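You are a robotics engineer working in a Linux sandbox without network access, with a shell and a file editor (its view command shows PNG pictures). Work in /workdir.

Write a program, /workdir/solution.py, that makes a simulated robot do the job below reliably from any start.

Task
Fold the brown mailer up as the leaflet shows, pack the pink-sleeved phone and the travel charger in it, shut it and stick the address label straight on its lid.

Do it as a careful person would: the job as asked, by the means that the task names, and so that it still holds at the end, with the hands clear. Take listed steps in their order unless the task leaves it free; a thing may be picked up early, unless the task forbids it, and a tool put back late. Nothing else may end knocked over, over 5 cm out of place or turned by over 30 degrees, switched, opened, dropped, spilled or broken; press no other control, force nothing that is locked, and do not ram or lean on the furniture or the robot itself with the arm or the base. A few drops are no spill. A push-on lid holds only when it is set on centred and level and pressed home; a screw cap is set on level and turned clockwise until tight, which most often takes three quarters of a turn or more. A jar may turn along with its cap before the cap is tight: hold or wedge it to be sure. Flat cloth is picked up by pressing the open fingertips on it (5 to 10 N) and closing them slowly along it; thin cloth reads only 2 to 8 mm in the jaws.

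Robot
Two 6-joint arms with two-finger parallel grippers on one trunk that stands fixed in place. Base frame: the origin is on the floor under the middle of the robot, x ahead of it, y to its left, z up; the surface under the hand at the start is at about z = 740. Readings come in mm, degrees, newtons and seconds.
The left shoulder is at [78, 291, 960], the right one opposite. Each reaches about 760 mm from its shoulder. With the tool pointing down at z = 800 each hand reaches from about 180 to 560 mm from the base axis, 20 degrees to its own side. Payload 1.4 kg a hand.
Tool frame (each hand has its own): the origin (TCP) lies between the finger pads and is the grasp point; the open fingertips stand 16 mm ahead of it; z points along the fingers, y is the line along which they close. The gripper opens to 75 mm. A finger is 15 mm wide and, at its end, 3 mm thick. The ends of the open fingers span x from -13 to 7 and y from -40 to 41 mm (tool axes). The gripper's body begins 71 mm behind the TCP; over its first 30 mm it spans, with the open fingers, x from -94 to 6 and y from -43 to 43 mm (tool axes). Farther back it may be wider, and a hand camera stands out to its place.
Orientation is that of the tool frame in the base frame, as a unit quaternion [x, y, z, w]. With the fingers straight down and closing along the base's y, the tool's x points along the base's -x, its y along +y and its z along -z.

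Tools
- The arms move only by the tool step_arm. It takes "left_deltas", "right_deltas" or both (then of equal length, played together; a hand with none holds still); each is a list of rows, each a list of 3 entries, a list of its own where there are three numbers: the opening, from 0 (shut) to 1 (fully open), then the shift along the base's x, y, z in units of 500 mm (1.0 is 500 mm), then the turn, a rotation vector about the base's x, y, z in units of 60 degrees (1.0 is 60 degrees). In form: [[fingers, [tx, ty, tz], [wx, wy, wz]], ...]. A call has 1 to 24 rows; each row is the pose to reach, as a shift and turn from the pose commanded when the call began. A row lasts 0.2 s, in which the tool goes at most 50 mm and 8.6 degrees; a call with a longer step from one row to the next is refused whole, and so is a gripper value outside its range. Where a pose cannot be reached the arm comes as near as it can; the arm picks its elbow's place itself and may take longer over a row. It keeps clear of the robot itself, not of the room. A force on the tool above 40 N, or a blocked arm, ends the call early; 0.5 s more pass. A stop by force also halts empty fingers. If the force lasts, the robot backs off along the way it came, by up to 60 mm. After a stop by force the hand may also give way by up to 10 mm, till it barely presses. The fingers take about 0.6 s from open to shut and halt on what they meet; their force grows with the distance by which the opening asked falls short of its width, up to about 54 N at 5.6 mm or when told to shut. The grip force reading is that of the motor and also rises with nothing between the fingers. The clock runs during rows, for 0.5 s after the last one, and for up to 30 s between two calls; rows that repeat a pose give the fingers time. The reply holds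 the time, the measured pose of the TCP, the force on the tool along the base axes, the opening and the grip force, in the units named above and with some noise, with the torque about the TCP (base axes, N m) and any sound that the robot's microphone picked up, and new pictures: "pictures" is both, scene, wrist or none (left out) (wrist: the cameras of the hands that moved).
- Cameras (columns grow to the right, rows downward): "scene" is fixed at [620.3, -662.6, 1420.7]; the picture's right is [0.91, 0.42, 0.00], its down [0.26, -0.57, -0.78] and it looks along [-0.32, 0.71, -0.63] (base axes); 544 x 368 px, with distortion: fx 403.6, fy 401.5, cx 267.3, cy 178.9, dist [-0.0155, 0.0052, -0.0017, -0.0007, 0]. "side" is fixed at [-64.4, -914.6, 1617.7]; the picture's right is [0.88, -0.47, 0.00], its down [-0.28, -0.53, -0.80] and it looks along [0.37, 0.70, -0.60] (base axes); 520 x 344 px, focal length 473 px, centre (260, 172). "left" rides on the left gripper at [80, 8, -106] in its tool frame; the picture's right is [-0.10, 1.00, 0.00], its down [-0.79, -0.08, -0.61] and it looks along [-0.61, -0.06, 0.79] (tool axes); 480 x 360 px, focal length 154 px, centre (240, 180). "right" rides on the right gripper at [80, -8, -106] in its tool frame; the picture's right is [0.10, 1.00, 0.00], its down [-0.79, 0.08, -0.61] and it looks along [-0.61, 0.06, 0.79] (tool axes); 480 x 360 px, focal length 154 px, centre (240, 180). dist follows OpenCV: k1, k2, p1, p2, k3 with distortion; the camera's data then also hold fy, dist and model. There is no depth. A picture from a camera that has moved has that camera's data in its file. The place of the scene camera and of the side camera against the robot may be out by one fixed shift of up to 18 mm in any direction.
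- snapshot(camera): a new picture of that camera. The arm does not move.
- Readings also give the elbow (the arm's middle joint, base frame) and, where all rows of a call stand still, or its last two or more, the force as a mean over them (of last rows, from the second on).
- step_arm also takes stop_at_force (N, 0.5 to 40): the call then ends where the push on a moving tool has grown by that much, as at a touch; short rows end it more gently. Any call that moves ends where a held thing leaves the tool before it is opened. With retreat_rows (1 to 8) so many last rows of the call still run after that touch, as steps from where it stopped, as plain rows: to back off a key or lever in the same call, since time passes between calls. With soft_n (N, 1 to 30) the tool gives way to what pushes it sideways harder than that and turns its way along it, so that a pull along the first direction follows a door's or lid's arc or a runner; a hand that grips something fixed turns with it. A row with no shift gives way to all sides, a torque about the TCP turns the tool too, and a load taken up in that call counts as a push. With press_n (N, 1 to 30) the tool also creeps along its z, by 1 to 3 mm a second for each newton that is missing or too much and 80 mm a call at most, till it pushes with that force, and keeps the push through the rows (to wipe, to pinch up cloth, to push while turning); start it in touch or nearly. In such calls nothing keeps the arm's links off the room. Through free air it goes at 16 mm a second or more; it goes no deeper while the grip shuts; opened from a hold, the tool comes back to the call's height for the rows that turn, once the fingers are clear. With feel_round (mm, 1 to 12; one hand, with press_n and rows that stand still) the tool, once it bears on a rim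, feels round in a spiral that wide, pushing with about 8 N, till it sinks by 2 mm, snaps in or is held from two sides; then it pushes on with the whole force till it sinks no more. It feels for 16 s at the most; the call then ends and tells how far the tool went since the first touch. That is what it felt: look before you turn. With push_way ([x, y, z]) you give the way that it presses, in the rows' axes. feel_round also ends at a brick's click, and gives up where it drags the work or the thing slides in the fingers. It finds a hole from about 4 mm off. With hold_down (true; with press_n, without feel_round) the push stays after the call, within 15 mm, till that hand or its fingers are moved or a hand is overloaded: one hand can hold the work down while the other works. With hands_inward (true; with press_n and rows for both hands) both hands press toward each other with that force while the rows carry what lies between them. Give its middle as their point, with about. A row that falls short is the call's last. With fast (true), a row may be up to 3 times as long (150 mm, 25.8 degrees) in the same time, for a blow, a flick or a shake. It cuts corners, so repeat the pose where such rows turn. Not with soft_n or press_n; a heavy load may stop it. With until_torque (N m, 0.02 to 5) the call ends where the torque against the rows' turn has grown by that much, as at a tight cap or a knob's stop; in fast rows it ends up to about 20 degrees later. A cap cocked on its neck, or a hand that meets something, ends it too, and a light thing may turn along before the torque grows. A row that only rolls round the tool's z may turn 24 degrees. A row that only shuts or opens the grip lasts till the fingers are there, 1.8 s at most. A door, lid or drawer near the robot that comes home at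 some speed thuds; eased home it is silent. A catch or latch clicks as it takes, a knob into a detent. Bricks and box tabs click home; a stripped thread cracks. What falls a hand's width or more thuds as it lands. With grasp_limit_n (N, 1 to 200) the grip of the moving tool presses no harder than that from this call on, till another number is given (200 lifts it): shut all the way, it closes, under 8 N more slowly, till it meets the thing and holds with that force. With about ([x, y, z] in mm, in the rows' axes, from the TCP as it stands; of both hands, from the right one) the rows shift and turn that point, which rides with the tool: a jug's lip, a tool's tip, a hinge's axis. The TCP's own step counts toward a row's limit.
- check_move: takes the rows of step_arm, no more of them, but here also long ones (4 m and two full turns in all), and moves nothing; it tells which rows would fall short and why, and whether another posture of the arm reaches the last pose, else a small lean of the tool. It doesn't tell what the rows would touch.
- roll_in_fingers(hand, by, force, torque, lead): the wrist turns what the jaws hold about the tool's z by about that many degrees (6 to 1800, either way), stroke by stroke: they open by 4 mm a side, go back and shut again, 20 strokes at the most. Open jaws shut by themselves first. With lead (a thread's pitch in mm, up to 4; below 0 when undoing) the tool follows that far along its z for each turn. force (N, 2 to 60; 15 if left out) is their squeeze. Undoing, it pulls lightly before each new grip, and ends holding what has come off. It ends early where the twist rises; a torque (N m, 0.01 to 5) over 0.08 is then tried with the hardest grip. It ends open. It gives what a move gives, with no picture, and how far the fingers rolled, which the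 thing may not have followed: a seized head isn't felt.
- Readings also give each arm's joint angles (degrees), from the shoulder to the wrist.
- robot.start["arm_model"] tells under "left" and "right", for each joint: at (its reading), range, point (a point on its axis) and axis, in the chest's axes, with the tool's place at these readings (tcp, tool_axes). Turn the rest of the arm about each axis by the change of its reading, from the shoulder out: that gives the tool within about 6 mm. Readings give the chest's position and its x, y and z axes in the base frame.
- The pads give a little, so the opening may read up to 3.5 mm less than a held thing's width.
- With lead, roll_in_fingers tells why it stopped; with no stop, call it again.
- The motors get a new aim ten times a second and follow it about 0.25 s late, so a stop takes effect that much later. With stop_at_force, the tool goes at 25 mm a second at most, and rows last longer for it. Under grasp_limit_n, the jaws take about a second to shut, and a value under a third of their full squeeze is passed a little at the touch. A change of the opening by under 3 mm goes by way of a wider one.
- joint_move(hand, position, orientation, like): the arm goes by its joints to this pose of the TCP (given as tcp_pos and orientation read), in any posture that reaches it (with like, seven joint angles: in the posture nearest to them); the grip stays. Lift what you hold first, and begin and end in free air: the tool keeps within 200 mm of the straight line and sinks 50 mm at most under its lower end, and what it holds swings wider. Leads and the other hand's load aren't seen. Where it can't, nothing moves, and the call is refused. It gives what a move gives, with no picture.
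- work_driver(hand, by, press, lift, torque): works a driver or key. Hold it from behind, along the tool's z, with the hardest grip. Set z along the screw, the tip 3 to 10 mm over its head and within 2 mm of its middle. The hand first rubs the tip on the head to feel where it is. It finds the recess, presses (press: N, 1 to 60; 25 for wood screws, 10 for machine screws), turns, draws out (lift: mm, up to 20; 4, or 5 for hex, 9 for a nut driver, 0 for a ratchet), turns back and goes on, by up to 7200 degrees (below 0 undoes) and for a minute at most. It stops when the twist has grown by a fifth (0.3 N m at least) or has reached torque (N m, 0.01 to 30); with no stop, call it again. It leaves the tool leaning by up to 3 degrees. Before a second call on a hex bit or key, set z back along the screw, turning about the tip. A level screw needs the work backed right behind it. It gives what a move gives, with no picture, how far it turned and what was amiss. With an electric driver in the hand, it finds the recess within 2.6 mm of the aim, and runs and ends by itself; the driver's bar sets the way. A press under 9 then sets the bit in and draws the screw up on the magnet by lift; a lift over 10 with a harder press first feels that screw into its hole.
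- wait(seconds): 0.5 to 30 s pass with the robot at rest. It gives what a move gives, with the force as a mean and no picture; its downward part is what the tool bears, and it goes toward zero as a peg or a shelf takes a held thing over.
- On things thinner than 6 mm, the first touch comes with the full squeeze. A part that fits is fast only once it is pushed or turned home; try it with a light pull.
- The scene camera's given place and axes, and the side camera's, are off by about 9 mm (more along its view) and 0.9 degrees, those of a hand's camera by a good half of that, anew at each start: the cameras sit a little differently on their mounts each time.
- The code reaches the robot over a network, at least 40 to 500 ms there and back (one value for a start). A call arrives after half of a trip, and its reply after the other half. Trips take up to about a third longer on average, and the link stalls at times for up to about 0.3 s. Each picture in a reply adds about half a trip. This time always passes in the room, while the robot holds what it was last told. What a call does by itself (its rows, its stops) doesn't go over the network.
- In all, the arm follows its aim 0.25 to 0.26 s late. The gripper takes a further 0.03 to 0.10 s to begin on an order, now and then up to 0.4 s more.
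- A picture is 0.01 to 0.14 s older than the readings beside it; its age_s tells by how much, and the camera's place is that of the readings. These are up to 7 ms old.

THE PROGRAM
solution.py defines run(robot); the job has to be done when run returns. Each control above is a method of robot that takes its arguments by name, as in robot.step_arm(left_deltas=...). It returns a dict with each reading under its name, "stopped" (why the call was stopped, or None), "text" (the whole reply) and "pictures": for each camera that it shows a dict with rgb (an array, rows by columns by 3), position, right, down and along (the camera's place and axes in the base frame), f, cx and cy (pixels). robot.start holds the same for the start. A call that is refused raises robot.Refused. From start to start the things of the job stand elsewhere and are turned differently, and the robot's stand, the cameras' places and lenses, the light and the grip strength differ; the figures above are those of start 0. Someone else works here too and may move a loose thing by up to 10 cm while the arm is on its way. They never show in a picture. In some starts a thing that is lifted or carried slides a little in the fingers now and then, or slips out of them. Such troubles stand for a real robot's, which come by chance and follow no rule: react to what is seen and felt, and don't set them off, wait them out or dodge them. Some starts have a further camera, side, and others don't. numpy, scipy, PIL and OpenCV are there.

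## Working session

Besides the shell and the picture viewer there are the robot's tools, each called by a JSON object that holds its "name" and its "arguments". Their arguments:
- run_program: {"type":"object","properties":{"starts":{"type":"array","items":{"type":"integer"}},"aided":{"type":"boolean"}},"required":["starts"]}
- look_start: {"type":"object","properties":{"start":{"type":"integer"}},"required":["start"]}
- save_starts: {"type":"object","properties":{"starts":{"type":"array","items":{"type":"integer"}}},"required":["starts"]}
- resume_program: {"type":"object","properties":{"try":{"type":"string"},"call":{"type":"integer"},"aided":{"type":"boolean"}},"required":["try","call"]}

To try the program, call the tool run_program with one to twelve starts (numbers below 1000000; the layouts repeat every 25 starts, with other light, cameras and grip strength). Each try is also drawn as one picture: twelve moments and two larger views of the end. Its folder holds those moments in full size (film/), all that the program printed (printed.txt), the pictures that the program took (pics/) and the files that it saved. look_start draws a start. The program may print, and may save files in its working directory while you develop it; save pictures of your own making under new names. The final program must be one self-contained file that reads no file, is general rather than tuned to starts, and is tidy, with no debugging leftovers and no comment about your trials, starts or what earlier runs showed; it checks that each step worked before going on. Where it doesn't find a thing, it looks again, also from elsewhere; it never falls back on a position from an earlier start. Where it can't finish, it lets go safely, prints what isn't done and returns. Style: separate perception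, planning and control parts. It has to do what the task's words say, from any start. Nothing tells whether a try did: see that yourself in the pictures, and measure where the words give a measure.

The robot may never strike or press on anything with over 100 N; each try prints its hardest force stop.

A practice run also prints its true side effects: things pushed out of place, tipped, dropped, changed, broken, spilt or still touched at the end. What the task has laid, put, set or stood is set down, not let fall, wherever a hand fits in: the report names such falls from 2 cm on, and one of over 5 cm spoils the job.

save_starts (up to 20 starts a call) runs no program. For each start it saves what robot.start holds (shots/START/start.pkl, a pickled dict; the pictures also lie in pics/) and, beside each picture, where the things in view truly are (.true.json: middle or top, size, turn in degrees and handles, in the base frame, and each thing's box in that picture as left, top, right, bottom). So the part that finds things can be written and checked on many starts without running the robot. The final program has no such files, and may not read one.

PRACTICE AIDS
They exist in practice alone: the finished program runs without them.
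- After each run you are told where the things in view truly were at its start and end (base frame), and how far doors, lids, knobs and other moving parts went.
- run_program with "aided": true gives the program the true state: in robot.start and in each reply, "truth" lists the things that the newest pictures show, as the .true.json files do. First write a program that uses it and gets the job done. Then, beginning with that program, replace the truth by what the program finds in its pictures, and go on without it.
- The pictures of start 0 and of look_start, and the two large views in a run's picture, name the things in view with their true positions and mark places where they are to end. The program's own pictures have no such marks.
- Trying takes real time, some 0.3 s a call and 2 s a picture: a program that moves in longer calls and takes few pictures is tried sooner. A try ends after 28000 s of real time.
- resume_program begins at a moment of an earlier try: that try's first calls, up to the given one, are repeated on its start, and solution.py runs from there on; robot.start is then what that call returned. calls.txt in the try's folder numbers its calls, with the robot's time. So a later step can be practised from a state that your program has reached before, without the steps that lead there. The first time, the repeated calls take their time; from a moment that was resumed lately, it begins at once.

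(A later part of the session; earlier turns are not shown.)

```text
truly, parts that move: brown mailer right inner wall turns from 90 (shut) to 0 (open) degrees: 0 at the start, 0 to 110.3 on the way, 94.9 at the end; brown mailer right wall top turns from 90 (shut) to 0 (open) degrees: 0 at the start, 0 to 98.8 on the way, 84.3 at the end; brown mailer right back ear turns from 90 (shut) to 0 (open) degrees: 0 at the start, -42 to 172 on the way, 89.5 at the end; brown mailer right outer wall turns from 90 (shut) to 0 (open) degrees: -0 at the start, -3.6 to 90.4 on the way, 89.5 at the end; brown mailer right lid wing turns from 90 (shut) to 0 (open) degrees: 0 at the start, -8.5 to 172 on the way, 91.5 at the end; brown mailer right front ear turns from 90 (shut) to 0 (open) degrees: -0 at the start, -69.7 to 172 on the way, 89.5 at the end; brown mailer front wall turns from 90 (shut) to 0 (open) degrees: 0 at the start, -0.1 to 158.7 on the way, 88.1 at the end; brown mailer back wall turns from 90 (shut) to 0 (open) degrees: -0 at the start, -0 to 152.6 on the way, 91.3 at the end
The mailer is folded, packed, shut and labelled.

start 14007: the program ran to its end; ended at 1419 s after 758 calls; force stops 0; side effects: none; picture: runs/098_start14007/film.png
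truly, at the start (base frame, mm): brown mailer middle [478.0, 49.0, 741.0], turned 179.0 degrees; pink-sleeved phone middle [341.0, 196.0, 748.0], turned 43.0 degrees; brown mailer inside top [478.0, 45.0, 743.0], turned 179.0 degrees; travel charger middle [361.0, 309.0, 749.0], turned -6.0 degrees; address label middle [249.0, -292.0, 815.0], turned -61.0 degrees; brown mailer right back ear middle [357.0, -34.0, 741.0], turned to 0.0 degrees (shut 90.0, open 0.0); brown mailer right inner wall middle [286.0, 52.0, 741.0], turned to 0.0 degrees (shut 90.0, open 0.0); brown mailer right front ear middle [359.0, 135.0, 741.0], turned to -0.0 degrees (shut 90.0, open 0.0); brown mailer right wall top middle [318.0, 51.0, 741.0], turned to 0.0 degrees (shut 90.0, open 0.0); brown mailer right outer wall middle [350.0, 51.0, 741.0], turned to -0.0 degrees (shut 90.0, open 0.0); brown mailer right lid wing middle [367.0, -120.0, 741.0], turned to 0.0 degrees (shut 90.0, open 0.0); brown mailer front wall middle [479.0, 134.0, 741.0], turned to 0.0 degrees (shut 90.0, open 0.0); label feeder middle [286.0, -271.0, 777.0], turned -61.0 degrees; brown mailer back wall middle [477.0, -37.0, 741.0], turned to -0.0 degrees (shut 90.0, open 0.0); brown mailer lid middle [476.0, -120.0, 741.0], turned to -0.0 degrees (shut 90.0, open 0.0); brown mailer tuck flap middle [475.0, -201.0, 741.0], turned to -0.0 degrees (shut 90.0, open 0.0)
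truly, at the end (base frame, mm): brown mailer middle [399.0, 64.0, 741.0], turned -57.0 degrees; travel charger middle [396.0, 65.0, 769.0], turned -57.0 degrees; address label middle [440.0, 5.0, 802.0], turned -62.0 degrees; brown mailer left wall top middle [347.0, 143.0, 800.0], turned to 85.2 degrees (shut 90.0, open 0.0); brown mailer left back ear middle [373.0, 160.0, 769.0], turned to 89.5 degrees (shut 90.0, open 0.0); brown mailer right wall top middle [451.0, -16.0, 800.0], turned to 84.8 degrees (shut 90.0, open 0.0); brown mailer left outer wall middle [345.0, 146.0, 771.0], turned to 89.5 degrees (shut 90.0, open 0.0); label feeder middle [286.0, -271.0, 777.0], turned -61.0 degrees; brown mailer left lid wing middle [352.0, 137.0, 776.0], turned to 90.2 degrees (shut 90.0, open 0.0); brown mailer left inner wall middle [349.0, 140.0, 772.0], turned to 94.1 degrees (shut 90.0, open 0.0); brown mailer right outer wall middle [453.0, -19.0, 771.0], turned to 89.5 degrees (shut 90.0, open 0.0); brown mailer right lid wing middle [447.0, -8.0, 776.0], turned to 91.1 degrees (shut 90.0, open 0.0); brown mailer right inner wall middle [449.0, -13.0, 772.0], turned to 94.5 degrees (shut 90.0, open 0.0); brown mailer left front ear middle [320.0, 126.0, 769.0], turned to 89.5 degrees (shut 90.0, open 0.0); brown mailer front wall middle [351.0, 33.0, 770.0], turned to 89.8 degrees (shut 90.0, open 0.0); brown mailer tuck flap middle [354.0, 34.0, 769.0], turned to 87.5 degrees (shut 90.0, open 0.0)
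truly, parts that move: brown mailer right back ear turns from 90 (shut) to 0 (open) degrees: 0 at the start, -43.3 to 172 on the way, 89.5 at the end; brown mailer right inner wall turns from 90 (shut) to 0 (open) degrees: 0 at the start, 0 to 110.9 on the way, 94.5 at the end; brown mailer right front ear turns from 90 (shut) to 0 (open) degrees: -0 at the start, -50 to 172 on the way, 89.5 at the end; brown mailer right wall top turns from 90 (shut) to 0 (open) degrees: 0 at the start, 0 to 97.9 on the way, 84.8 at the end; brown mailer right outer wall turns from 90 (shut) to 0 (open) degrees: -0 at the start, -3.7 to 90.4 on the way, 89.5 at the end; brown mailer right lid wing turns from 90 (shut) to 0 (open) degrees: 0 at the start, -8.3 to 172 on the way, 91.1 at the end; brown mailer front wall turns from 90 (shut) to 0 (open) degrees: 0 at the start, -0.1 to 152.9 on the way, 89.8 at the end; brown mailer back wall turns from 90 (shut) to 0 (open) degrees: -0 at the start, -0 to 152.8 on the way, 90.5 at the end
could not lay the label on the lid: the label is not on the lid
could not lay the label on the lid: the label is not on the lid
Not done: lay the label on the lid; press the label down.

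start 15000: the program ran to its end; ended at 1156 s after 591 calls; force stops 0; side effects: none; picture: runs/098_start15000/film.png
truly, at the start (base frame, mm): brown mailer middle [465.0, 80.0, 741.0], turned 96.0 degrees; pink-sleeved phone middle [312.0, 358.0, 748.0], turned 101.0 degrees; brown mailer inside top [461.0, 80.0, 743.0], turned 96.0 degrees; travel charger middle [215.0, 243.0, 749.0], turned 48.0 degrees; address label middle [313.0, -327.0, 815.0], turned -85.0 degrees; brown mailer left lid wing middle [308.0, -46.0, 741.0], turned to 0.0 degrees (shut 90.0, open 0.0); brown mailer tuck flap middle [217.0, 53.0, 741.0], turned to -0.0 degrees (shut 90.0, open 0.0); brown mailer lid middle [297.0, 62.0, 741.0], turned to -0.0 degrees (shut 90.0, open 0.0); brown mailer right back ear middle [369.0, 190.0, 741.0], turned to 0.0 degrees (shut 90.0, open 0.0); brown mailer right lid wing middle [284.0, 170.0, 741.0], turned to 0.0 degrees (shut 90.0, open 0.0); brown mailer left back ear middle [395.0, -48.0, 741.0], turned to 0.0 degrees (shut 90.0, open 0.0); brown mailer back wall middle [380.0, 71.0, 741.0], turned to -0.0 degrees (shut 90.0, open 0.0); brown mailer right wall top middle [448.0, 239.0, 741.0], turned to 0.0 degrees (shut 90.0, open 0.0); brown mailer right inner wall middle [445.0, 271.0, 741.0], turned to 0.0 degrees (shut 90.0, open 0.0); brown mailer right outer wall middle [452.0, 207.0, 741.0], turned to -0.0 degrees (shut 90.0, open 0.0); brown mailer left outer wall middle [479.0, -46.0, 741.0], turned to -0.0 degrees (shut 90.0, open 0.0)
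truly, at the end (base frame, mm): brown mailer middle [397.0, 17.0, 741.0], turned -88.0 degrees; pink-sleeved phone middle [395.0, 15.0, 751.0], turned 92.0 degrees; brown mailer inside top [401.0, 18.0, 743.0], turned -88.0 degrees; travel charger middle [393.0, 22.0, 769.0], turned -89.0 degrees; address label middle [395.0, -4.0, 799.0], turned -88.0 degrees; brown mailer right wall top middle [401.0, -78.0, 800.0], turned to 84.5 degrees (shut 90.0, open 0.0); brown mailer left wall top middle [393.0, 113.0, 800.0], turned to 84.7 degrees (shut 90.0, open 0.0); brown mailer right front ear middle [368.0, -79.0, 770.0], turned to 89.5 degrees (shut 90.0, open 0.0); brown mailer right outer wall middle [401.0, -81.0, 771.0], turned to 89.5 degrees (shut 90.0, open 0.0); brown mailer left outer wall middle [393.0, 116.0, 771.0], turned to 89.5 degrees (shut 90.0, open 0.0); label feeder middle [356.0, -323.0, 777.0], turned -85.0 degrees; brown mailer left front ear middle [361.0, 111.0, 770.0], turned to 89.5 degrees (shut 90.0, open 0.0); brown mailer right inner wall middle [400.0, -74.0, 772.0], turned to 94.7 degrees (shut 90.0, open 0.0); brown mailer right lid wing middle [400.0, -69.0, 776.0], turned to 91.3 degrees (shut 90.0, open 0.0); brown mailer left inner wall middle [393.0, 109.0, 772.0], turned to 94.6 degrees (shut 90.0, open 0.0); brown mailer left lid wing middle [394.0, 104.0, 776.0], turned to 90.5 degrees (shut 90.0, open 0.0)
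truly, parts that move: brown mailer left lid wing turns from 90 (shut) to 0 (open) degrees: 0 at the start, 0 to 172 on the way, 90.5 at the end; brown mailer tuck flap turns from 90 (shut) to 0 (open) degrees: -0 at the start, -1.6 to 108.7 on the way, 88.5 at the end; brown mailer lid turns from 90 (shut) to 0 (open) degrees: -0 at the start, -3.2 to 92.6 on the way, 91.1 at the end; brown mailer right back ear turns from 90 (shut) to 0 (open) degrees: 0 at the start, -33.3 to 172 on the way, 89.5 at the end; brown mailer right lid wing turns from 90 (shut) to 0 (open) degrees: 0 at the start, -8.4 to 172 on the way, 91.3 at the end; brown mailer left back ear turns from 90 (shut) to 0 (open) degrees: 0 at the start, -32.4 to 171.9 on the way, 89.5 at the end; brown mailer back wall turns from 90 (shut) to 0 (open) degrees: -0 at the start, -0.1 to 150.2 on the way, 91.3 at the end; brown mailer right wall top turns from 90 (shut) to 0 (open) degrees: 0 at the start, 0 to 97.9 on the way, 84.5 at the end
The mailer is folded, packed, shut and labelled.

start 16023: the program ran to its end; ended at 1045 s after 512 calls; force stops 0; side effects: none; picture: runs/098_start16023/film.png
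truly, at the start (base frame, mm): brown mailer middle [364.0, 64.0, 741.0], turned -110.0 degrees; pink-sleeved phone middle [339.0, 479.0, 748.0], turned 176.0 degrees; brown mailer inside top [368.0, 62.0, 743.0], turned -110.0 degrees; travel charger middle [277.0, 317.0, 749.0], turned -107.0 degrees; address label middle [347.0, -297.0, 815.0], turned -84.0 degrees; brown mailer left front ear middle [325.0, 205.0, 741.0], turned to -0.0 degrees (shut 90.0, open 0.0); label feeder middle [390.0, -292.0, 777.0], turned -84.0 degrees; brown mailer left wall top middle [418.0, 214.0, 741.0], turned to 0.0 degrees (shut 90.0, open 0.0); brown mailer left outer wall middle [407.0, 184.0, 741.0], turned to -0.0 degrees (shut 90.0, open 0.0); brown mailer left inner wall middle [429.0, 244.0, 741.0], turned to 0.0 degrees (shut 90.0, open 0.0); brown mailer front wall middle [284.0, 92.0, 741.0], turned to 0.0 degrees (shut 90.0, open 0.0); brown mailer left back ear middle [484.0, 148.0, 741.0], turned to 0.0 degrees (shut 90.0, open 0.0); pink polishing cloth middle [540.0, -344.0, 758.0]; brown mailer back wall middle [445.0, 35.0, 741.0], turned to -0.0 degrees (shut 90.0, open 0.0); brown mailer right inner wall middle [300.0, -117.0, 741.0], turned to 0.0 degrees (shut 90.0, open 0.0); brown mailer right front ear middle [245.0, -21.0, 741.0], turned to -0.0 degrees (shut 90.0, open 0.0)
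truly, at the end (base frame, mm): brown mailer middle [407.0, 22.0, 741.0], turned -88.0 degrees; pink-sleeved phone middle [404.0, 25.0, 751.0], turned 92.0 degrees; brown mailer inside top [411.0, 22.0, 743.0], turned -88.0 degrees; travel charger middle [404.0, 32.0, 769.0], turned -89.0 degrees; address label middle [407.0, 3.0, 799.0], turned -88.0 degrees; brown mailer left wall top middle [405.0, 117.0, 800.0], turned to 84.0 degrees (shut 90.0, open 0.0); brown mailer right wall top middle [410.0, -73.0, 800.0], turned to 85.2 degrees (shut 90.0, open 0.0); label feeder middle [390.0, -292.0, 777.0], turned -84.0 degrees; brown mailer right front ear middle [378.0, -74.0, 770.0], turned to 89.5 degrees (shut 90.0, open 0.0); brown mailer left outer wall middle [405.0, 120.0, 771.0], turned to 89.5 degrees (shut 90.0, open 0.0); brown mailer left front ear middle [372.0, 116.0, 770.0], turned to 89.5 degrees (shut 90.0, open 0.0); brown mailer right outer wall middle [410.0, -77.0, 771.0], turned to 89.5 degrees (shut 90.0, open 0.0); brown mailer left inner wall middle [405.0, 113.0, 772.0], turned to 95.3 degrees (shut 90.0, open 0.0); brown mailer left lid wing middle [405.0, 109.0, 776.0], turned to 90.3 degrees (shut 90.0, open 0.0); brown mailer right inner wall middle [410.0, -69.0, 772.0], turned to 94.0 degrees (shut 90.0, open 0.0); brown mailer right lid wing middle [410.0, -64.0, 776.0], turned to 91.8 degrees (shut 90.0, open 0.0)
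truly, parts that move: brown mailer left front ear turns from 90 (shut) to 0 (open) degrees: -0 at the start, -60.4 to 172 on the way, 89.5 at the end; brown mailer left wall top turns from 90 (shut) to 0 (open) degrees: 0 at the start, 0 to 98.6 on the way, 84 at the end; brown mailer left outer wall turns from 90 (shut) to 0 (open) degrees: -0 at the start, -0.2 to 90.4 on the way, 89.5 at the end; brown mailer left inner wall turns from 90 (shut) to 0 (open) degrees: 0 at the start, 0 to 112.3 on the way, 95.3 at the end; brown mailer front wall turns from 90 (shut) to 0 (open) degrees: 0 at the start, 0 to 156 on the way, 88.7 at the end; brown mailer left back ear turns from 90 (shut) to 0 (open) degrees: 0 at the start, -35 to 172 on the way, 89.5 at the end; brown mailer back wall turns from 90 (shut) to 0 (open) degrees: -0 at the start, -0 to 150.9 on the way, 91.3 at the end; brown mailer right inner wall turns from 90 (shut) to 0 (open) degrees: 0 at the start, 0 to 111.8 on the way, 94 at the end
The mailer is folded, packed, shut and labelled.

start 17021: the program ran to its end; ended at 1246 s after 529 calls; force stops 0; side effects: none; picture: runs/098_start17021/film.png
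truly, at the start (base frame, mm): brown mailer middle [411.0, -96.0, 741.0], turned -129.0 degrees; pink-sleeved phone middle [305.0, 146.0, 748.0], turned -111.0 degrees; brown mailer inside top [414.0, -98.0, 743.0], turned -129.0 degrees; travel charger middle [304.0, 313.0, 749.0], turned -79.0 degrees; address label middle [329.0, -454.0, 815.0], turned -59.0 degrees; brown mailer left front ear middle [420.0, 51.0, 741.0], turned to -0.0 degrees (shut 90.0, open 0.0); brown mailer front wall middle [344.0, -42.0, 741.0], turned to 0.0 degrees (shut 90.0, open 0.0); brown mailer right front ear middle [270.0, -137.0, 741.0], turned to -0.0 degrees (shut 90.0, open 0.0); brown mailer right outer wall middle [331.0, -195.0, 741.0], turned to -0.0 degrees (shut 90.0, open 0.0); brown mailer right wall top middle [311.0, -220.0, 741.0], turned to 0.0 degrees (shut 90.0, open 0.0); brown mailer right inner wall middle [291.0, -245.0, 741.0], turned to 0.0 degrees (shut 90.0, open 0.0); brown mailer right back ear middle [402.0, -242.0, 741.0], turned to 0.0 degrees (shut 90.0, open 0.0); brown mailer left outer wall middle [490.0, 4.0, 741.0], turned to -0.0 degrees (shut 90.0, open 0.0); brown mailer left wall top middle [511.0, 29.0, 741.0], turned to 0.0 degrees (shut 90.0, open 0.0); brown mailer left inner wall middle [531.0, 54.0, 741.0], turned to 0.0 degrees (shut 90.0, open 0.0); brown mailer back wall middle [478.0, -149.0, 741.0], turned to -0.0 degrees (shut 90.0, open 0.0)
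truly, at the end (base frame, mm): brown mailer middle [415.0, 23.0, 741.0], turned -66.0 degrees; pink-sleeved phone middle [414.0, 22.0, 751.0], turned -66.0 degrees; brown mailer inside top [419.0, 25.0, 743.0], turned -66.0 degrees; travel charger middle [413.0, 25.0, 769.0], turned -66.0 degrees; address label middle [425.0, 1.0, 799.0], turned -68.0 degrees; brown mailer left wall top middle [376.0, 110.0, 800.0], turned to 84.5 degrees (shut 90.0, open 0.0); brown mailer left back ear middle [404.0, 123.0, 769.0], turned to 89.5 degrees (shut 90.0, open 0.0); brown mailer left outer wall middle [375.0, 113.0, 771.0], turned to 89.5 degrees (shut 90.0, open 0.0); brown mailer left inner wall middle [378.0, 107.0, 772.0], turned to 94.7 degrees (shut 90.0, open 0.0); brown mailer left lid wing middle [380.0, 102.0, 776.0], turned to 91.6 degrees (shut 90.0, open 0.0); brown mailer right wall top middle [455.0, -63.0, 800.0], turned to 85.0 degrees (shut 90.0, open 0.0); brown mailer right front ear middle [425.0, -77.0, 770.0], turned to 89.5 degrees (shut 90.0, open 0.0); brown mailer left front ear middle [347.0, 97.0, 770.0], turned to 89.5 degrees (shut 90.0, open 0.0); brown mailer right outer wall middle [456.0, -66.0, 771.0], turned to 89.5 degrees (shut 90.0, open 0.0); brown mailer right lid wing middle [451.0, -55.0, 776.0], turned to 92.2 degrees (shut 90.0, open 0.0); brown mailer right inner wall middle [453.0, -60.0, 772.0], turned to 94.2 degrees (shut 90.0, open 0.0)
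truly, parts that move: brown mailer left front ear turns from 90 (shut) to 0 (open) degrees: -0 at the start, -59.1 to 171.9 on the way, 89.5 at the end; brown mailer front wall turns from 90 (shut) to 0 (open) degrees: 0 at the start, 0 to 155.4 on the way, 89 at the end; brown mailer right front ear turns from 90 (shut) to 0 (open) degrees: -0 at the start, -59.1 to 172 on the way, 89.5 at the end; brown mailer right outer wall turns from 90 (shut) to 0 (open) degrees: -0 at the start, -4.2 to 90.4 on the way, 89.5 at the end; brown mailer right wall top turns from 90 (shut) to 0 (open) degrees: 0 at the start, 0 to 98.3 on the way, 85 at the end; brown mailer right inner wall turns from 90 (shut) to 0 (open) degrees: 0 at the start, 0 to 110.2 on the way, 94.2 at the end; brown mailer right back ear turns from 90 (shut) to 0 (open) degrees: 0 at the start, -30.5 to 172 on the way, 89.5 at the end; brown mailer left outer wall turns from 90 (shut) to 0 (open) degrees: -0 at the start, -0.2 to 90.5 on the way, 89.5 at the end
The mailer is folded, packed, shut and labelled.

start 18001: the program ran to its end; ended at 1114 s after 519 calls; force stops 0; side effects: none; picture: runs/098_start18001/film.png
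truly, at the start (base frame, mm): brown mailer middle [433.0, -201.0, 741.0], turned -59.0 degrees; pink-sleeved phone middle [493.0, 304.0, 748.0], turned 91.0 degrees; brown mailer inside top [436.0, -199.0, 743.0], turned -59.0 degrees; travel charger middle [511.0, 95.0, 749.0], turned 175.0 degrees; address label middle [301.0, -481.0, 815.0], turned -80.0 degrees; brown mailer front wall middle [360.0, -246.0, 741.0], turned to 0.0 degrees (shut 90.0, open 0.0); brown mailer right front ear middle [423.0, -347.0, 741.0], turned to -0.0 degrees (shut 90.0, open 0.0); label feeder middle [343.0, -474.0, 777.0], turned -80.0 degrees; brown mailer right outer wall middle [499.0, -310.0, 741.0], turned to -0.0 degrees (shut 90.0, open 0.0); brown mailer right wall top middle [516.0, -338.0, 741.0], turned to 0.0 degrees (shut 90.0, open 0.0); brown mailer left front ear middle [299.0, -143.0, 741.0], turned to -0.0 degrees (shut 90.0, open 0.0); brown mailer right inner wall middle [532.0, -365.0, 741.0], turned to 0.0 degrees (shut 90.0, open 0.0); brown mailer left outer wall middle [366.0, -92.0, 741.0], turned to -0.0 degrees (shut 90.0, open 0.0); brown mailer back wall middle [506.0, -157.0, 741.0], turned to -0.0 degrees (shut 90.0, open 0.0); brown mailer right back ear middle [567.0, -260.0, 741.0], turned to 0.0 degrees (shut 90.0, open 0.0); brown mailer left wall top middle [350.0, -65.0, 741.0], turned to 0.0 degrees (shut 90.0, open 0.0)
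truly, at the end (base frame, mm): brown mailer middle [404.0, 24.0, 741.0], turned -63.0 degrees; pink-sleeved phone middle [401.0, 27.0, 751.0], turned 117.0 degrees; brown mailer inside top [407.0, 26.0, 743.0], turned -63.0 degrees; travel charger middle [402.0, 25.0, 769.0], turned 118.0 degrees; address label middle [415.0, 9.0, 799.0], turned -63.0 degrees; brown mailer left wall top middle [360.0, 109.0, 800.0], turned to 85.7 degrees (shut 90.0, open 0.0); brown mailer left back ear middle [388.0, 123.0, 769.0], turned to 89.5 degrees (shut 90.0, open 0.0); brown mailer left outer wall middle [359.0, 112.0, 771.0], turned to 89.5 degrees (shut 90.0, open 0.0); brown mailer right front ear middle [419.0, -75.0, 770.0], turned to 89.5 degrees (shut 90.0, open 0.0); brown mailer right wall top middle [447.0, -60.0, 800.0], turned to 84.5 degrees (shut 90.0, open 0.0); brown mailer left lid wing middle [364.0, 101.0, 776.0], turned to 90.9 degrees (shut 90.0, open 0.0); brown mailer left inner wall middle [362.0, 105.0, 772.0], turned to 93.5 degrees (shut 90.0, open 0.0); brown mailer left front ear middle [332.0, 94.0, 770.0], turned to 89.5 degrees (shut 90.0, open 0.0); brown mailer right outer wall middle [449.0, -63.0, 771.0], turned to 89.5 degrees (shut 90.0, open 0.0); brown mailer right lid wing middle [444.0, -53.0, 776.0], turned to 91.4 degrees (shut 90.0, open 0.0); brown mailer right inner wall middle [446.0, -57.0, 772.0], turned to 94.8 degrees (shut 90.0, open 0.0)
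truly, parts that move: brown mailer front wall turns from 90 (shut) to 0 (open) degrees: 0 at the start, 0 to 156.3 on the way, 89 at the end; brown mailer right front ear turns from 90 (shut) to 0 (open) degrees: -0 at the start, -61.5 to 172 on the way, 89.5 at the end; brown mailer right outer wall turns from 90 (shut) to 0 (open) degrees: -0 at the start, -3.5 to 90.4 on the way, 89.5 at the end; brown mailer right wall top turns from 90 (shut) to 0 (open) degrees: 0 at the start, 0 to 97.6 on the way, 84.5 at the end; brown mailer left front ear turns from 90 (shut) to 0 (open) degrees: -0 at the start, -61.5 to 172 on the way, 89.5 at the end; brown mailer right inner wall turns from 90 (shut) to 0 (open) degrees: 0 at the start, 0 to 111 on the way, 94.8 at the end; brown mailer left outer wall turns from 90 (shut) to 0 (open) degrees: -0 at the start, -0.2 to 90.4 on the way, 89.5 at the end; brown mailer back wall turns from 90 (shut) to 0 (open) degrees: -0 at the start, -0 to 152.6 on the way, 91.3 at the end
The mailer is folded, packed, shut and labelled.

start 19014: the program ran to its end; ended at 1141 s after 530 calls; force stops 0; side effects: none; picture: runs/098_start19014/film.png
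truly, at the start (base frame, mm): brown mailer middle [420.0, -90.0, 741.0], turned -86.0 degrees; pink-sleeved phone middle [322.0, 374.0, 748.0], turned -86.0 degrees; brown mailer inside top [424.0, -90.0, 743.0], turned -86.0 degrees; travel charger middle [453.0, 190.0, 749.0], turned -63.0 degrees; address label middle [322.0, -439.0, 815.0], turned -91.0 degrees; brown mailer right front ear middle [344.0, -215.0, 741.0], turned to -0.0 degrees (shut 90.0, open 0.0); brown mailer right outer wall middle [428.0, -218.0, 741.0], turned to -0.0 degrees (shut 90.0, open 0.0); brown mailer left front ear middle [329.0, 24.0, 741.0], turned to -0.0 degrees (shut 90.0, open 0.0); brown mailer left inner wall middle [408.0, 101.0, 741.0], turned to 0.0 degrees (shut 90.0, open 0.0); brown mailer right wall top middle [430.0, -250.0, 741.0], turned to 0.0 degrees (shut 90.0, open 0.0); brown mailer front wall middle [335.0, -96.0, 741.0], turned to 0.0 degrees (shut 90.0, open 0.0); brown mailer left wall top middle [410.0, 69.0, 741.0], turned to 0.0 degrees (shut 90.0, open 0.0); brown mailer right inner wall middle [432.0, -282.0, 741.0], turned to 0.0 degrees (shut 90.0, open 0.0); brown mailer left outer wall middle [412.0, 37.0, 741.0], turned to -0.0 degrees (shut 90.0, open 0.0); brown mailer right back ear middle [512.0, -205.0, 741.0], turned to 0.0 degrees (shut 90.0, open 0.0); brown mailer left back ear middle [497.0, 35.0, 741.0], turned to 0.0 degrees (shut 90.0, open 0.0)
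truly, at the end (base frame, mm): brown mailer middle [405.0, 19.0, 741.0], turned -63.0 degrees; pink-sleeved phone middle [403.0, 21.0, 751.0], turned -62.0 degrees; brown mailer inside top [408.0, 21.0, 743.0], turned -63.0 degrees; address label middle [412.0, -3.0, 799.0], turned -62.0 degrees; brown mailer left wall top middle [361.0, 104.0, 800.0], turned to 84.4 degrees (shut 90.0, open 0.0); brown mailer left back ear middle [388.0, 118.0, 769.0], turned to 89.5 degrees (shut 90.0, open 0.0); brown mailer left outer wall middle [359.0, 107.0, 771.0], turned to 89.5 degrees (shut 90.0, open 0.0); brown mailer left inner wall middle [363.0, 100.0, 772.0], turned to 94.9 degrees (shut 90.0, open 0.0); brown mailer left lid wing middle [365.0, 96.0, 776.0], turned to 91.2 degrees (shut 90.0, open 0.0); brown mailer right wall top middle [449.0, -65.0, 800.0], turned to 84.5 degrees (shut 90.0, open 0.0); brown mailer left front ear middle [332.0, 89.0, 770.0], turned to 89.5 degrees (shut 90.0, open 0.0); brown mailer right outer wall middle [450.0, -68.0, 771.0], turned to 89.5 degrees (shut 90.0, open 0.0); brown mailer right lid wing middle [445.0, -57.0, 776.0], turned to 92.1 degrees (shut 90.0, open 0.0); brown mailer right inner wall middle [447.0, -62.0, 772.0], turned to 94.7 degrees (shut 90.0, open 0.0); brown mailer front wall middle [354.0, -7.0, 770.0], turned to 89.0 degrees (shut 90.0, open 0.0); brown mailer tuck flap middle [357.0, -6.0, 769.0], turned to 88.5 degrees (shut 90.0, open 0.0)
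truly, parts that move: brown mailer right front ear turns from 90 (shut) to 0 (open) degrees: -0 at the start, -58.7 to 172 on the way, 89.5 at the end; brown mailer right outer wall turns from 90 (shut) to 0 (open) degrees: -0 at the start, -5.5 to 90.4 on the way, 89.5 at the end; brown mailer left front ear turns from 90 (shut) to 0 (open) degrees: -0 at the start, -58.7 to 171.9 on the way, 89.5 at the end; brown mailer left inner wall turns from 90 (shut) to 0 (open) degrees: 0 at the start, 0 to 111 on the way, 94.9 at the end; brown mailer right wall top turns from 90 (shut) to 0 (open) degrees: 0 at the start, 0 to 96.7 on the way, 84.5 at the end; brown mailer front wall turns from 90 (shut) to 0 (open) degrees: 0 at the start, 0 to 155.2 on the way, 89 at the end; brown mailer left wall top turns from 90 (shut) to 0 (open) degrees: 0 at the start, 0 to 96.7 on the way, 84.4 at the end; brown mailer right inner wall turns from 90 (shut) to 0 (open) degrees: 0 at the start, 0 to 110.9 on the way, 94.7 at the end
The mailer is folded, packed, shut and labelled.

start 20018: the program ran to its end; ended at 1169 s after 573 calls; force stops 0; side effects: none; picture: runs/098_start20018/film.png
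truly, at the start (base frame, mm): brown mailer middle [475.0, -107.0, 741.0], turned -48.0 degrees; pink-sleeved phone middle [353.0, 182.0, 748.0], turned 115.0 degrees; brown mailer inside top [478.0, -104.0, 743.0], turned -48.0 degrees; travel charger middle [462.0, 147.0, 749.0], turned 81.0 degrees; address label middle [402.0, -392.0, 815.0], turned -121.0 degrees; brown mailer left inner wall middle [347.0, 36.0, 741.0], turned to 0.0 degrees (shut 90.0, open 0.0); brown mailer front wall middle [411.0, -163.0, 741.0], turned to 0.0 degrees (shut 90.0, open 0.0); brown mailer left wall top middle [368.0, 13.0, 741.0], turned to 0.0 degrees (shut 90.0, open 0.0); brown mailer left front ear middle [332.0, -73.0, 741.0], turned to -0.0 degrees (shut 90.0, open 0.0); brown mailer left outer wall middle [390.0, -12.0, 741.0], turned to -0.0 degrees (shut 90.0, open 0.0); brown mailer left back ear middle [458.0, 39.0, 741.0], turned to 0.0 degrees (shut 90.0, open 0.0); brown mailer right front ear middle [492.0, -252.0, 741.0], turned to -0.0 degrees (shut 90.0, open 0.0); label feeder middle [439.0, -414.0, 777.0], turned -121.0 degrees; brown mailer left lid wing middle [530.0, 87.0, 741.0], turned to 0.0 degrees (shut 90.0, open 0.0); brown mailer right outer wall middle [560.0, -202.0, 741.0], turned to -0.0 degrees (shut 90.0, open 0.0); brown mailer right wall top middle [581.0, -226.0, 741.0], turned to 0.0 degrees (shut 90.0, open 0.0)
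truly, at the end (base frame, mm): brown mailer middle [392.0, 19.0, 741.0], turned -89.0 degrees; pink-sleeved phone middle [391.0, 17.0, 751.0], turned 92.0 degrees; brown mailer inside top [396.0, 19.0, 743.0], turned -89.0 degrees; travel charger middle [390.0, 22.0, 769.0], turned 91.0 degrees; address label middle [396.0, 3.0, 799.0], turned -90.0 degrees; brown mailer left wall top middle [390.0, 114.0, 800.0], turned to 86.0 degrees (shut 90.0, open 0.0); brown mailer right wall top middle [393.0, -76.0, 800.0], turned to 84.3 degrees (shut 90.0, open 0.0); brown mailer right front ear middle [361.0, -76.0, 770.0], turned to 89.5 degrees (shut 90.0, open 0.0); brown mailer left outer wall middle [390.0, 118.0, 771.0], turned to 89.5 degrees (shut 90.0, open 0.0); brown mailer right outer wall middle [393.0, -79.0, 771.0], turned to 89.5 degrees (shut 90.0, open 0.0); brown mailer left front ear middle [358.0, 114.0, 770.0], turned to 89.5 degrees (shut 90.0, open 0.0); brown mailer left lid wing middle [391.0, 106.0, 776.0], turned to 90.5 degrees (shut 90.0, open 0.0); brown mailer right inner wall middle [393.0, -72.0, 772.0], turned to 95.0 degrees (shut 90.0, open 0.0); brown mailer left inner wall middle [390.0, 111.0, 771.0], turned to 93.3 degrees (shut 90.0, open 0.0); brown mailer right lid wing middle [393.0, -67.0, 776.0], turned to 91.5 degrees (shut 90.0, open 0.0); brown mailer left back ear middle [421.0, 115.0, 769.0], turned to 89.5 degrees (shut 90.0, open 0.0)
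truly, parts that move: brown mailer left inner wall turns from 90 (shut) to 0 (open) degrees: 0 at the start, 0 to 109.3 on the way, 93.3 at the end; brown mailer front wall turns from 90 (shut) to 0 (open) degrees: 0 at the start, 0 to 159.7 on the way, 89 at the end; brown mailer left wall top turns from 90 (shut) to 0 (open) degrees: 0 at the start, 0 to 98.9 on the way, 86 at the end; brown mailer left front ear turns from 90 (shut) to 0 (open) degrees: -0 at the start, -73.1 to 172 on the way, 89.5 at the end; brown mailer left outer wall turns from 90 (shut) to 0 (open) degrees: -0 at the start, -0.2 to 90.4 on the way, 89.5 at the end; brown mailer left back ear turns from 90 (shut) to 0 (open) degrees: 0 at the start, -32.4 to 172 on the way, 89.5 at the end; brown mailer right front ear turns from 90 (shut) to 0 (open) degrees: -0 at the start, -73.1 to 172 on the way, 89.5 at the end; brown mailer left lid wing turns from 90 (shut) to 0 (open) degrees: 0 at the start, 0 to 172 on the way, 90.5 at the end
trying again: the charger is not in the fingers
The mailer is folded, packed, shut and labelled.

start 21003: the program ran to its end; ended at 1218 s after 599 calls; force stops 0; side effects: none; picture: runs/098_start21003/film.png
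truly, at the start (base frame, mm): brown mailer middle [405.0, 33.0, 741.0], turned -97.0 degrees; pink-sleeved phone middle [470.0, 474.0, 748.0], turned -42.0 degrees; brown mailer inside top [409.0, 33.0, 743.0], turned -97.0 degrees; travel charger middle [377.0, 301.0, 749.0], turned -147.0 degrees; address label middle [386.0, -332.0, 815.0], turned -116.0 degrees; brown mailer left front ear middle [336.0, 162.0, 741.0], turned to -0.0 degrees (shut 90.0, open 0.0); brown mailer left inner wall middle [428.0, 224.0, 741.0], turned to 0.0 degrees (shut 90.0, open 0.0); brown mailer left wall top middle [424.0, 192.0, 741.0], turned to 0.0 degrees (shut 90.0, open 0.0); brown mailer left outer wall middle [420.0, 160.0, 741.0], turned to -0.0 degrees (shut 90.0, open 0.0); brown mailer right front ear middle [307.0, -76.0, 741.0], turned to -0.0 degrees (shut 90.0, open 0.0); brown mailer front wall middle [320.0, 44.0, 741.0], turned to 0.0 degrees (shut 90.0, open 0.0); brown mailer right outer wall middle [390.0, -93.0, 741.0], turned to -0.0 degrees (shut 90.0, open 0.0); brown mailer right wall top middle [386.0, -125.0, 741.0], turned to 0.0 degrees (shut 90.0, open 0.0); brown mailer right inner wall middle [382.0, -157.0, 741.0], turned to 0.0 degrees (shut 90.0, open 0.0); brown mailer left back ear middle [503.0, 142.0, 741.0], turned to 0.0 degrees (shut 90.0, open 0.0); brown mailer right back ear middle [474.0, -96.0, 741.0], turned to 0.0 degrees (shut 90.0, open 0.0)
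truly, at the end (base frame, mm): brown mailer middle [414.0, 26.0, 741.0], turned -88.0 degrees; pink-sleeved phone middle [411.0, 31.0, 751.0], turned -88.0 degrees; brown mailer inside top [418.0, 26.0, 743.0], turned -88.0 degrees; travel charger middle [411.0, 32.0, 769.0], turned 92.0 degrees; address label middle [415.0, 7.0, 799.0], turned -89.0 degrees; brown mailer right wall top middle [417.0, -69.0, 800.0], turned to 84.9 degrees (shut 90.0, open 0.0); brown mailer left wall top middle [411.0, 121.0, 800.0], turned to 84.9 degrees (shut 90.0, open 0.0); brown mailer right front ear middle [385.0, -70.0, 770.0], turned to 89.5 degrees (shut 90.0, open 0.0); brown mailer right outer wall middle [417.0, -72.0, 771.0], turned to 89.5 degrees (shut 90.0, open 0.0); brown mailer left front ear middle [378.0, 120.0, 770.0], turned to 89.5 degrees (shut 90.0, open 0.0); brown mailer left outer wall middle [411.0, 124.0, 771.0], turned to 89.5 degrees (shut 90.0, open 0.0); brown mailer right inner wall middle [417.0, -65.0, 772.0], turned to 94.4 degrees (shut 90.0, open 0.0); brown mailer right lid wing middle [417.0, -60.0, 776.0], turned to 91.4 degrees (shut 90.0, open 0.0); brown mailer left inner wall middle [411.0, 117.0, 772.0], turned to 94.4 degrees (shut 90.0, open 0.0); brown mailer left lid wing middle [411.0, 113.0, 776.0], turned to 90.8 degrees (shut 90.0, open 0.0); brown mailer left back ear middle [442.0, 122.0, 769.0], turned to 89.5 degrees (shut 90.0, open 0.0)
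truly, parts that move: brown mailer left front ear turns from 90 (shut) to 0 (open) degrees: -0 at the start, -54.7 to 172 on the way, 89.5 at the end; brown mailer left inner wall turns from 90 (shut) to 0 (open) degrees: 0 at the start, -0.3 to 111.3 on the way, 94.4 at the end; brown mailer left wall top turns from 90 (shut) to 0 (open) degrees: 0 at the start, 0 to 97.6 on the way, 84.9 at the end; brown mailer left outer wall turns from 90 (shut) to 0 (open) degrees: -0 at the start, -0.2 to 90.4 on the way, 89.5 at the end; brown mailer right front ear turns from 90 (shut) to 0 (open) degrees: -0 at the start, -54.8 to 172 on the way, 89.5 at the end; brown mailer front wall turns from 90 (shut) to 0 (open) degrees: 0 at the start, 0 to 154.1 on the way, 88.4 at the end; brown mailer right outer wall turns from 90 (shut) to 0 (open) degrees: -0 at the start, -5.9 to 90.4 on the way, 89.5 at the end; brown mailer right wall top turns from 90 (shut) to 0 (open) degrees: 0 at the start, 0 to 96.9 on the way, 84.9 at the end
trying again: the finger did not stay on the flap's edge
trying again: the finger did not stay on the flap's edge
trying again: the finger did not stay on the flap's edge
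trying again: the finger did not stay on the flap's edge
The mailer is folded, packed, shut and labelled.

start 22009: the program ran to its end; ended at 1062 s after 516 calls; force stops 0; side effects: none; picture: runs/098_start22009/film.png
truly, at the start (base frame, mm): brown mailer middle [350.0, 92.0, 741.0], turned -68.0 degrees; pink-sleeved phone middle [472.0, 356.0, 748.0], turned 17.0 degrees; brown mailer inside top [354.0, 94.0, 743.0], turned -68.0 degrees; travel charger middle [337.0, 366.0, 749.0], turned 69.0 degrees; address label middle [356.0, -334.0, 815.0], turned -77.0 degrees; brown mailer left outer wall middle [302.0, 210.0, 741.0], turned to -0.0 degrees (shut 90.0, open 0.0); brown mailer right front ear middle [317.0, -51.0, 741.0], turned to -0.0 degrees (shut 90.0, open 0.0); brown mailer left wall top middle [289.0, 240.0, 741.0], turned to 0.0 degrees (shut 90.0, open 0.0); brown mailer left back ear middle [382.0, 235.0, 741.0], turned to 0.0 degrees (shut 90.0, open 0.0); brown mailer left inner wall middle [277.0, 270.0, 741.0], turned to 0.0 degrees (shut 90.0, open 0.0); brown mailer left front ear middle [227.0, 171.0, 741.0], turned to -0.0 degrees (shut 90.0, open 0.0); brown mailer front wall middle [271.0, 60.0, 741.0], turned to 0.0 degrees (shut 90.0, open 0.0); brown mailer right outer wall middle [398.0, -26.0, 741.0], turned to -0.0 degrees (shut 90.0, open 0.0); brown mailer right wall top middle [410.0, -56.0, 741.0], turned to 0.0 degrees (shut 90.0, open 0.0); brown mailer back wall middle [429.0, 125.0, 741.0], turned to -0.0 degrees (shut 90.0, open 0.0); brown mailer left lid wing middle [467.0, 257.0, 741.0], turned to 0.0 degrees (shut 90.0, open 0.0)
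truly, at the end (base frame, mm): brown mailer middle [404.0, 18.0, 741.0], turned -89.0 degrees; pink-sleeved phone middle [401.0, 22.0, 751.0], turned 91.0 degrees; brown mailer inside top [408.0, 18.0, 743.0], turned -89.0 degrees; travel charger middle [403.0, 21.0, 769.0], turned -88.0 degrees; address label middle [403.0, -3.0, 799.0], turned -89.0 degrees; brown mailer right wall top middle [406.0, -77.0, 800.0], turned to 85.2 degrees (shut 90.0, open 0.0); brown mailer left wall top middle [402.0, 113.0, 800.0], turned to 84.3 degrees (shut 90.0, open 0.0); brown mailer right front ear middle [374.0, -78.0, 770.0], turned to 89.5 degrees (shut 90.0, open 0.0); brown mailer right outer wall middle [406.0, -80.0, 771.0], turned to 89.5 degrees (shut 90.0, open 0.0); brown mailer left outer wall middle [402.0, 117.0, 771.0], turned to 89.5 degrees (shut 90.0, open 0.0); brown mailer left front ear middle [370.0, 112.0, 770.0], turned to 89.5 degrees (shut 90.0, open 0.0); brown mailer right inner wall middle [406.0, -73.0, 772.0], turned to 94.1 degrees (shut 90.0, open 0.0); brown mailer right lid wing middle [406.0, -68.0, 776.0], turned to 91.2 degrees (shut 90.0, open 0.0); brown mailer left lid wing middle [402.0, 105.0, 776.0], turned to 90.1 degrees (shut 90.0, open 0.0); brown mailer left inner wall middle [402.0, 110.0, 772.0], turned to 95.0 degrees (shut 90.0, open 0.0); label feeder middle [398.0, -325.0, 777.0], turned -77.0 degrees
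truly, parts that move: brown mailer left outer wall turns from 90 (shut) to 0 (open) degrees: -0 at the start, -0.2 to 90.4 on the way, 89.5 at the end; brown mailer right front ear turns from 90 (shut) to 0 (open) degrees: -0 at the start, -70.3 to 172 on the way, 89.5 at the end; brown mailer left wall top turns from 90 (shut) to 0 (open) degrees: 0 at the start, 0 to 98.9 on the way, 84.3 at the end; brown mailer left back ear turns from 90 (shut) to 0 (open) degrees: 0 at the start, -36.6 to 172 on the way, 89.5 at the end; brown mailer left inner wall turns from 90 (shut) to 0 (open) degrees: 0 at the start, 0 to 110.4 on the way, 95 at the end; brown mailer left front ear turns from 90 (shut) to 0 (open) degrees: -0 at the start, -70.3 to 172 on the way, 89.5 at the end; brown mailer front wall turns from 90 (shut) to 0 (open) degrees: 0 at the start, 0 to 158.7 on the way, 89 at the end; brown mailer right outer wall turns from 90 (shut) to 0 (open) degrees: -0 at the start, -2.8 to 90.4 on the way, 89.5 at the end
The mailer is folded, packed, shut and labelled.
```

```bash
cd /workdir; cd runs/098_start14007; ls pics/*.png | sort -t/ -k2 -n | tail -75 | tr '\n' ' '; grep -n "" calls.txt | sed -n '520,640p' | cut -c1-110 | awk 'NR%1==0' | head -20; ls
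```

```text
pics/383_left.png pics/384_right.png pics/393_left.png pics/394_right.png pics/426_left.png pics/427_right.png pics/467_left.png pics/468_right.png pics/486_left.png pics/487_right.png pics/490_left.png pics/503_right.png pics/508_left.png pics/511_left.png pics/512_right.png pics/515_left.png pics/532_left.png pics/535_left.png pics/536_right.png pics/539_left.png pics/551_right.png pics/556_left.png pics/560_left.png pics/561_right.png pics/568_left.png pics/569_right.png pics/583_left.png pics/584_right.png pics/599_left.png pics/600_right.png pics/624_left.png pics/625_right.png pics/628_right.png pics/631_right.png pics/634_right.png pics/643_left.png pics/644_right.png pics/647_right.png pics/657_right.png pics/671_left.png pics/672_right.png pics/676_right.png pics/679_right.png pics/682_right.png pics/685_right.png pics/689_left.png pics/692_left.png pics/695_left.png pics/698_left.png pics/712_left.png pics/713_right.png pics/726_left.png pics/727_right.png pics/730_right.png pics/733_right.png pics/736_right.png pics/739_right.png pics/742_left.png pics/745_left.png pics/748_left.png pics/751_left.png pics/765_left.png pics/766_right.png pics/769_right.png pics/773_right.png pics/776_right.png pics/780_right.png pics/783_left.png pics/786_left.png pics/789_left.png pics/792_left.png pics/804_left.png pics/805_right.png pics/817_left.png pics/818_right.png 520:520 1016.2 s step_arm
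521:521 1018.1 s step_arm
522:522 1019.9 s step_arm
523:523 1021.4 s step_arm
524:524 1024.8 s step_arm
525:525 1027.9 s step_arm
526:526 1030.5 s step_arm
527:527 1034.2 s step_arm
528:528 1035.3 s wait
529:529 1035.5 s snapshot
530:530 1035.7 s snapshot
531:531 1040.4 s step_arm
532:532 1042.4 s step_arm
533:533 1043.8 s step_arm
534:534 1049.4 s step_arm
535:535 1051.2 s step_arm
536:536 1053.0 s step_arm
537:537 1054.9 s step_arm
538:538 1056.3 s step_arm
539:539 1059.7 s step_arm
calls.txt
film
film.png
pics
printed.txt
solution.py
```

```bash
cd /workdir && grep -n "def swing_box" -A125 src/55_moves.py; grep -n "def label_stance" -B6 -A12 src/*.py | cut -d- -f3- | head -50
```

```text
589:    def swing_box(self, place):
590-        """Turn the shut mailer to the left between two fingertips, one at its front and one at its back."""
591-        start = self.mailer.place.copy()
592-
593-        def stop(side, share, clear=0.0, z=40.0, step=SLOW, force=0.0):
594-            frame = on_table(*(start + share * (place - start)))
595-            return Stop(frame @ stance(side, 80, -side * (HALF_V + 7 + clear), z, 90, 14), 0, step, frame[:3, 1] * side * force)
596-
597-        for side in SIDE_HAND:
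598-            self.travel(side, stop(side, 0, 12, 100, FAST), stop(side, 0, 12, step=BRISK))
599-        self.rig.move({name: [stop(side, 0)] + [stop(side, share, step=8, force=1.8) for share in np.linspace(0.1, 1, 10)]
600-                       for side, name in SIDE_HAND.items()})
601-        tell(self, 'swung', *HANDS)
602-        self.rig.move({name: [stop(side, 1, 12), stop(side, 1, 12, 100, BRISK)] for side, name in SIDE_HAND.items()})
603-        self.mailer.place = place
    The point given lies `finger` mm from the middle toward the outer finger.
    """
    return (shift(side * u, v, z) @ rz(side * heading) @ rx(pitch) @ ry(side * roll)
            @ shift(-side * finger, 0, 0) @ UPRIGHT)


src/40_plan.py:23:def label_stance(v, z, gap, lean, heading, pitch):
    """Fingertip pose that leans toward -v and has the tip of its lower finger at (v, z)."""
    return shift(0, v, z) @ rx(lean) @ shift(0, gap / 2, 0) @ stance(1, 0, 0, 0, heading, pitch)


LABEL_TURNS = [(25, 90, 0), (20, 90, 0), (25, -90, 0), (16, 90, 0), (25, -90, -15), (16, -90, -15)]


def turns_of(pose):
    """Heading, pitch and roll (see stance) of a hand turned this way from upright."""
    return Rotation.from_matrix(pose[:3, :3]).as_euler("ZXY", degrees=True)
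```

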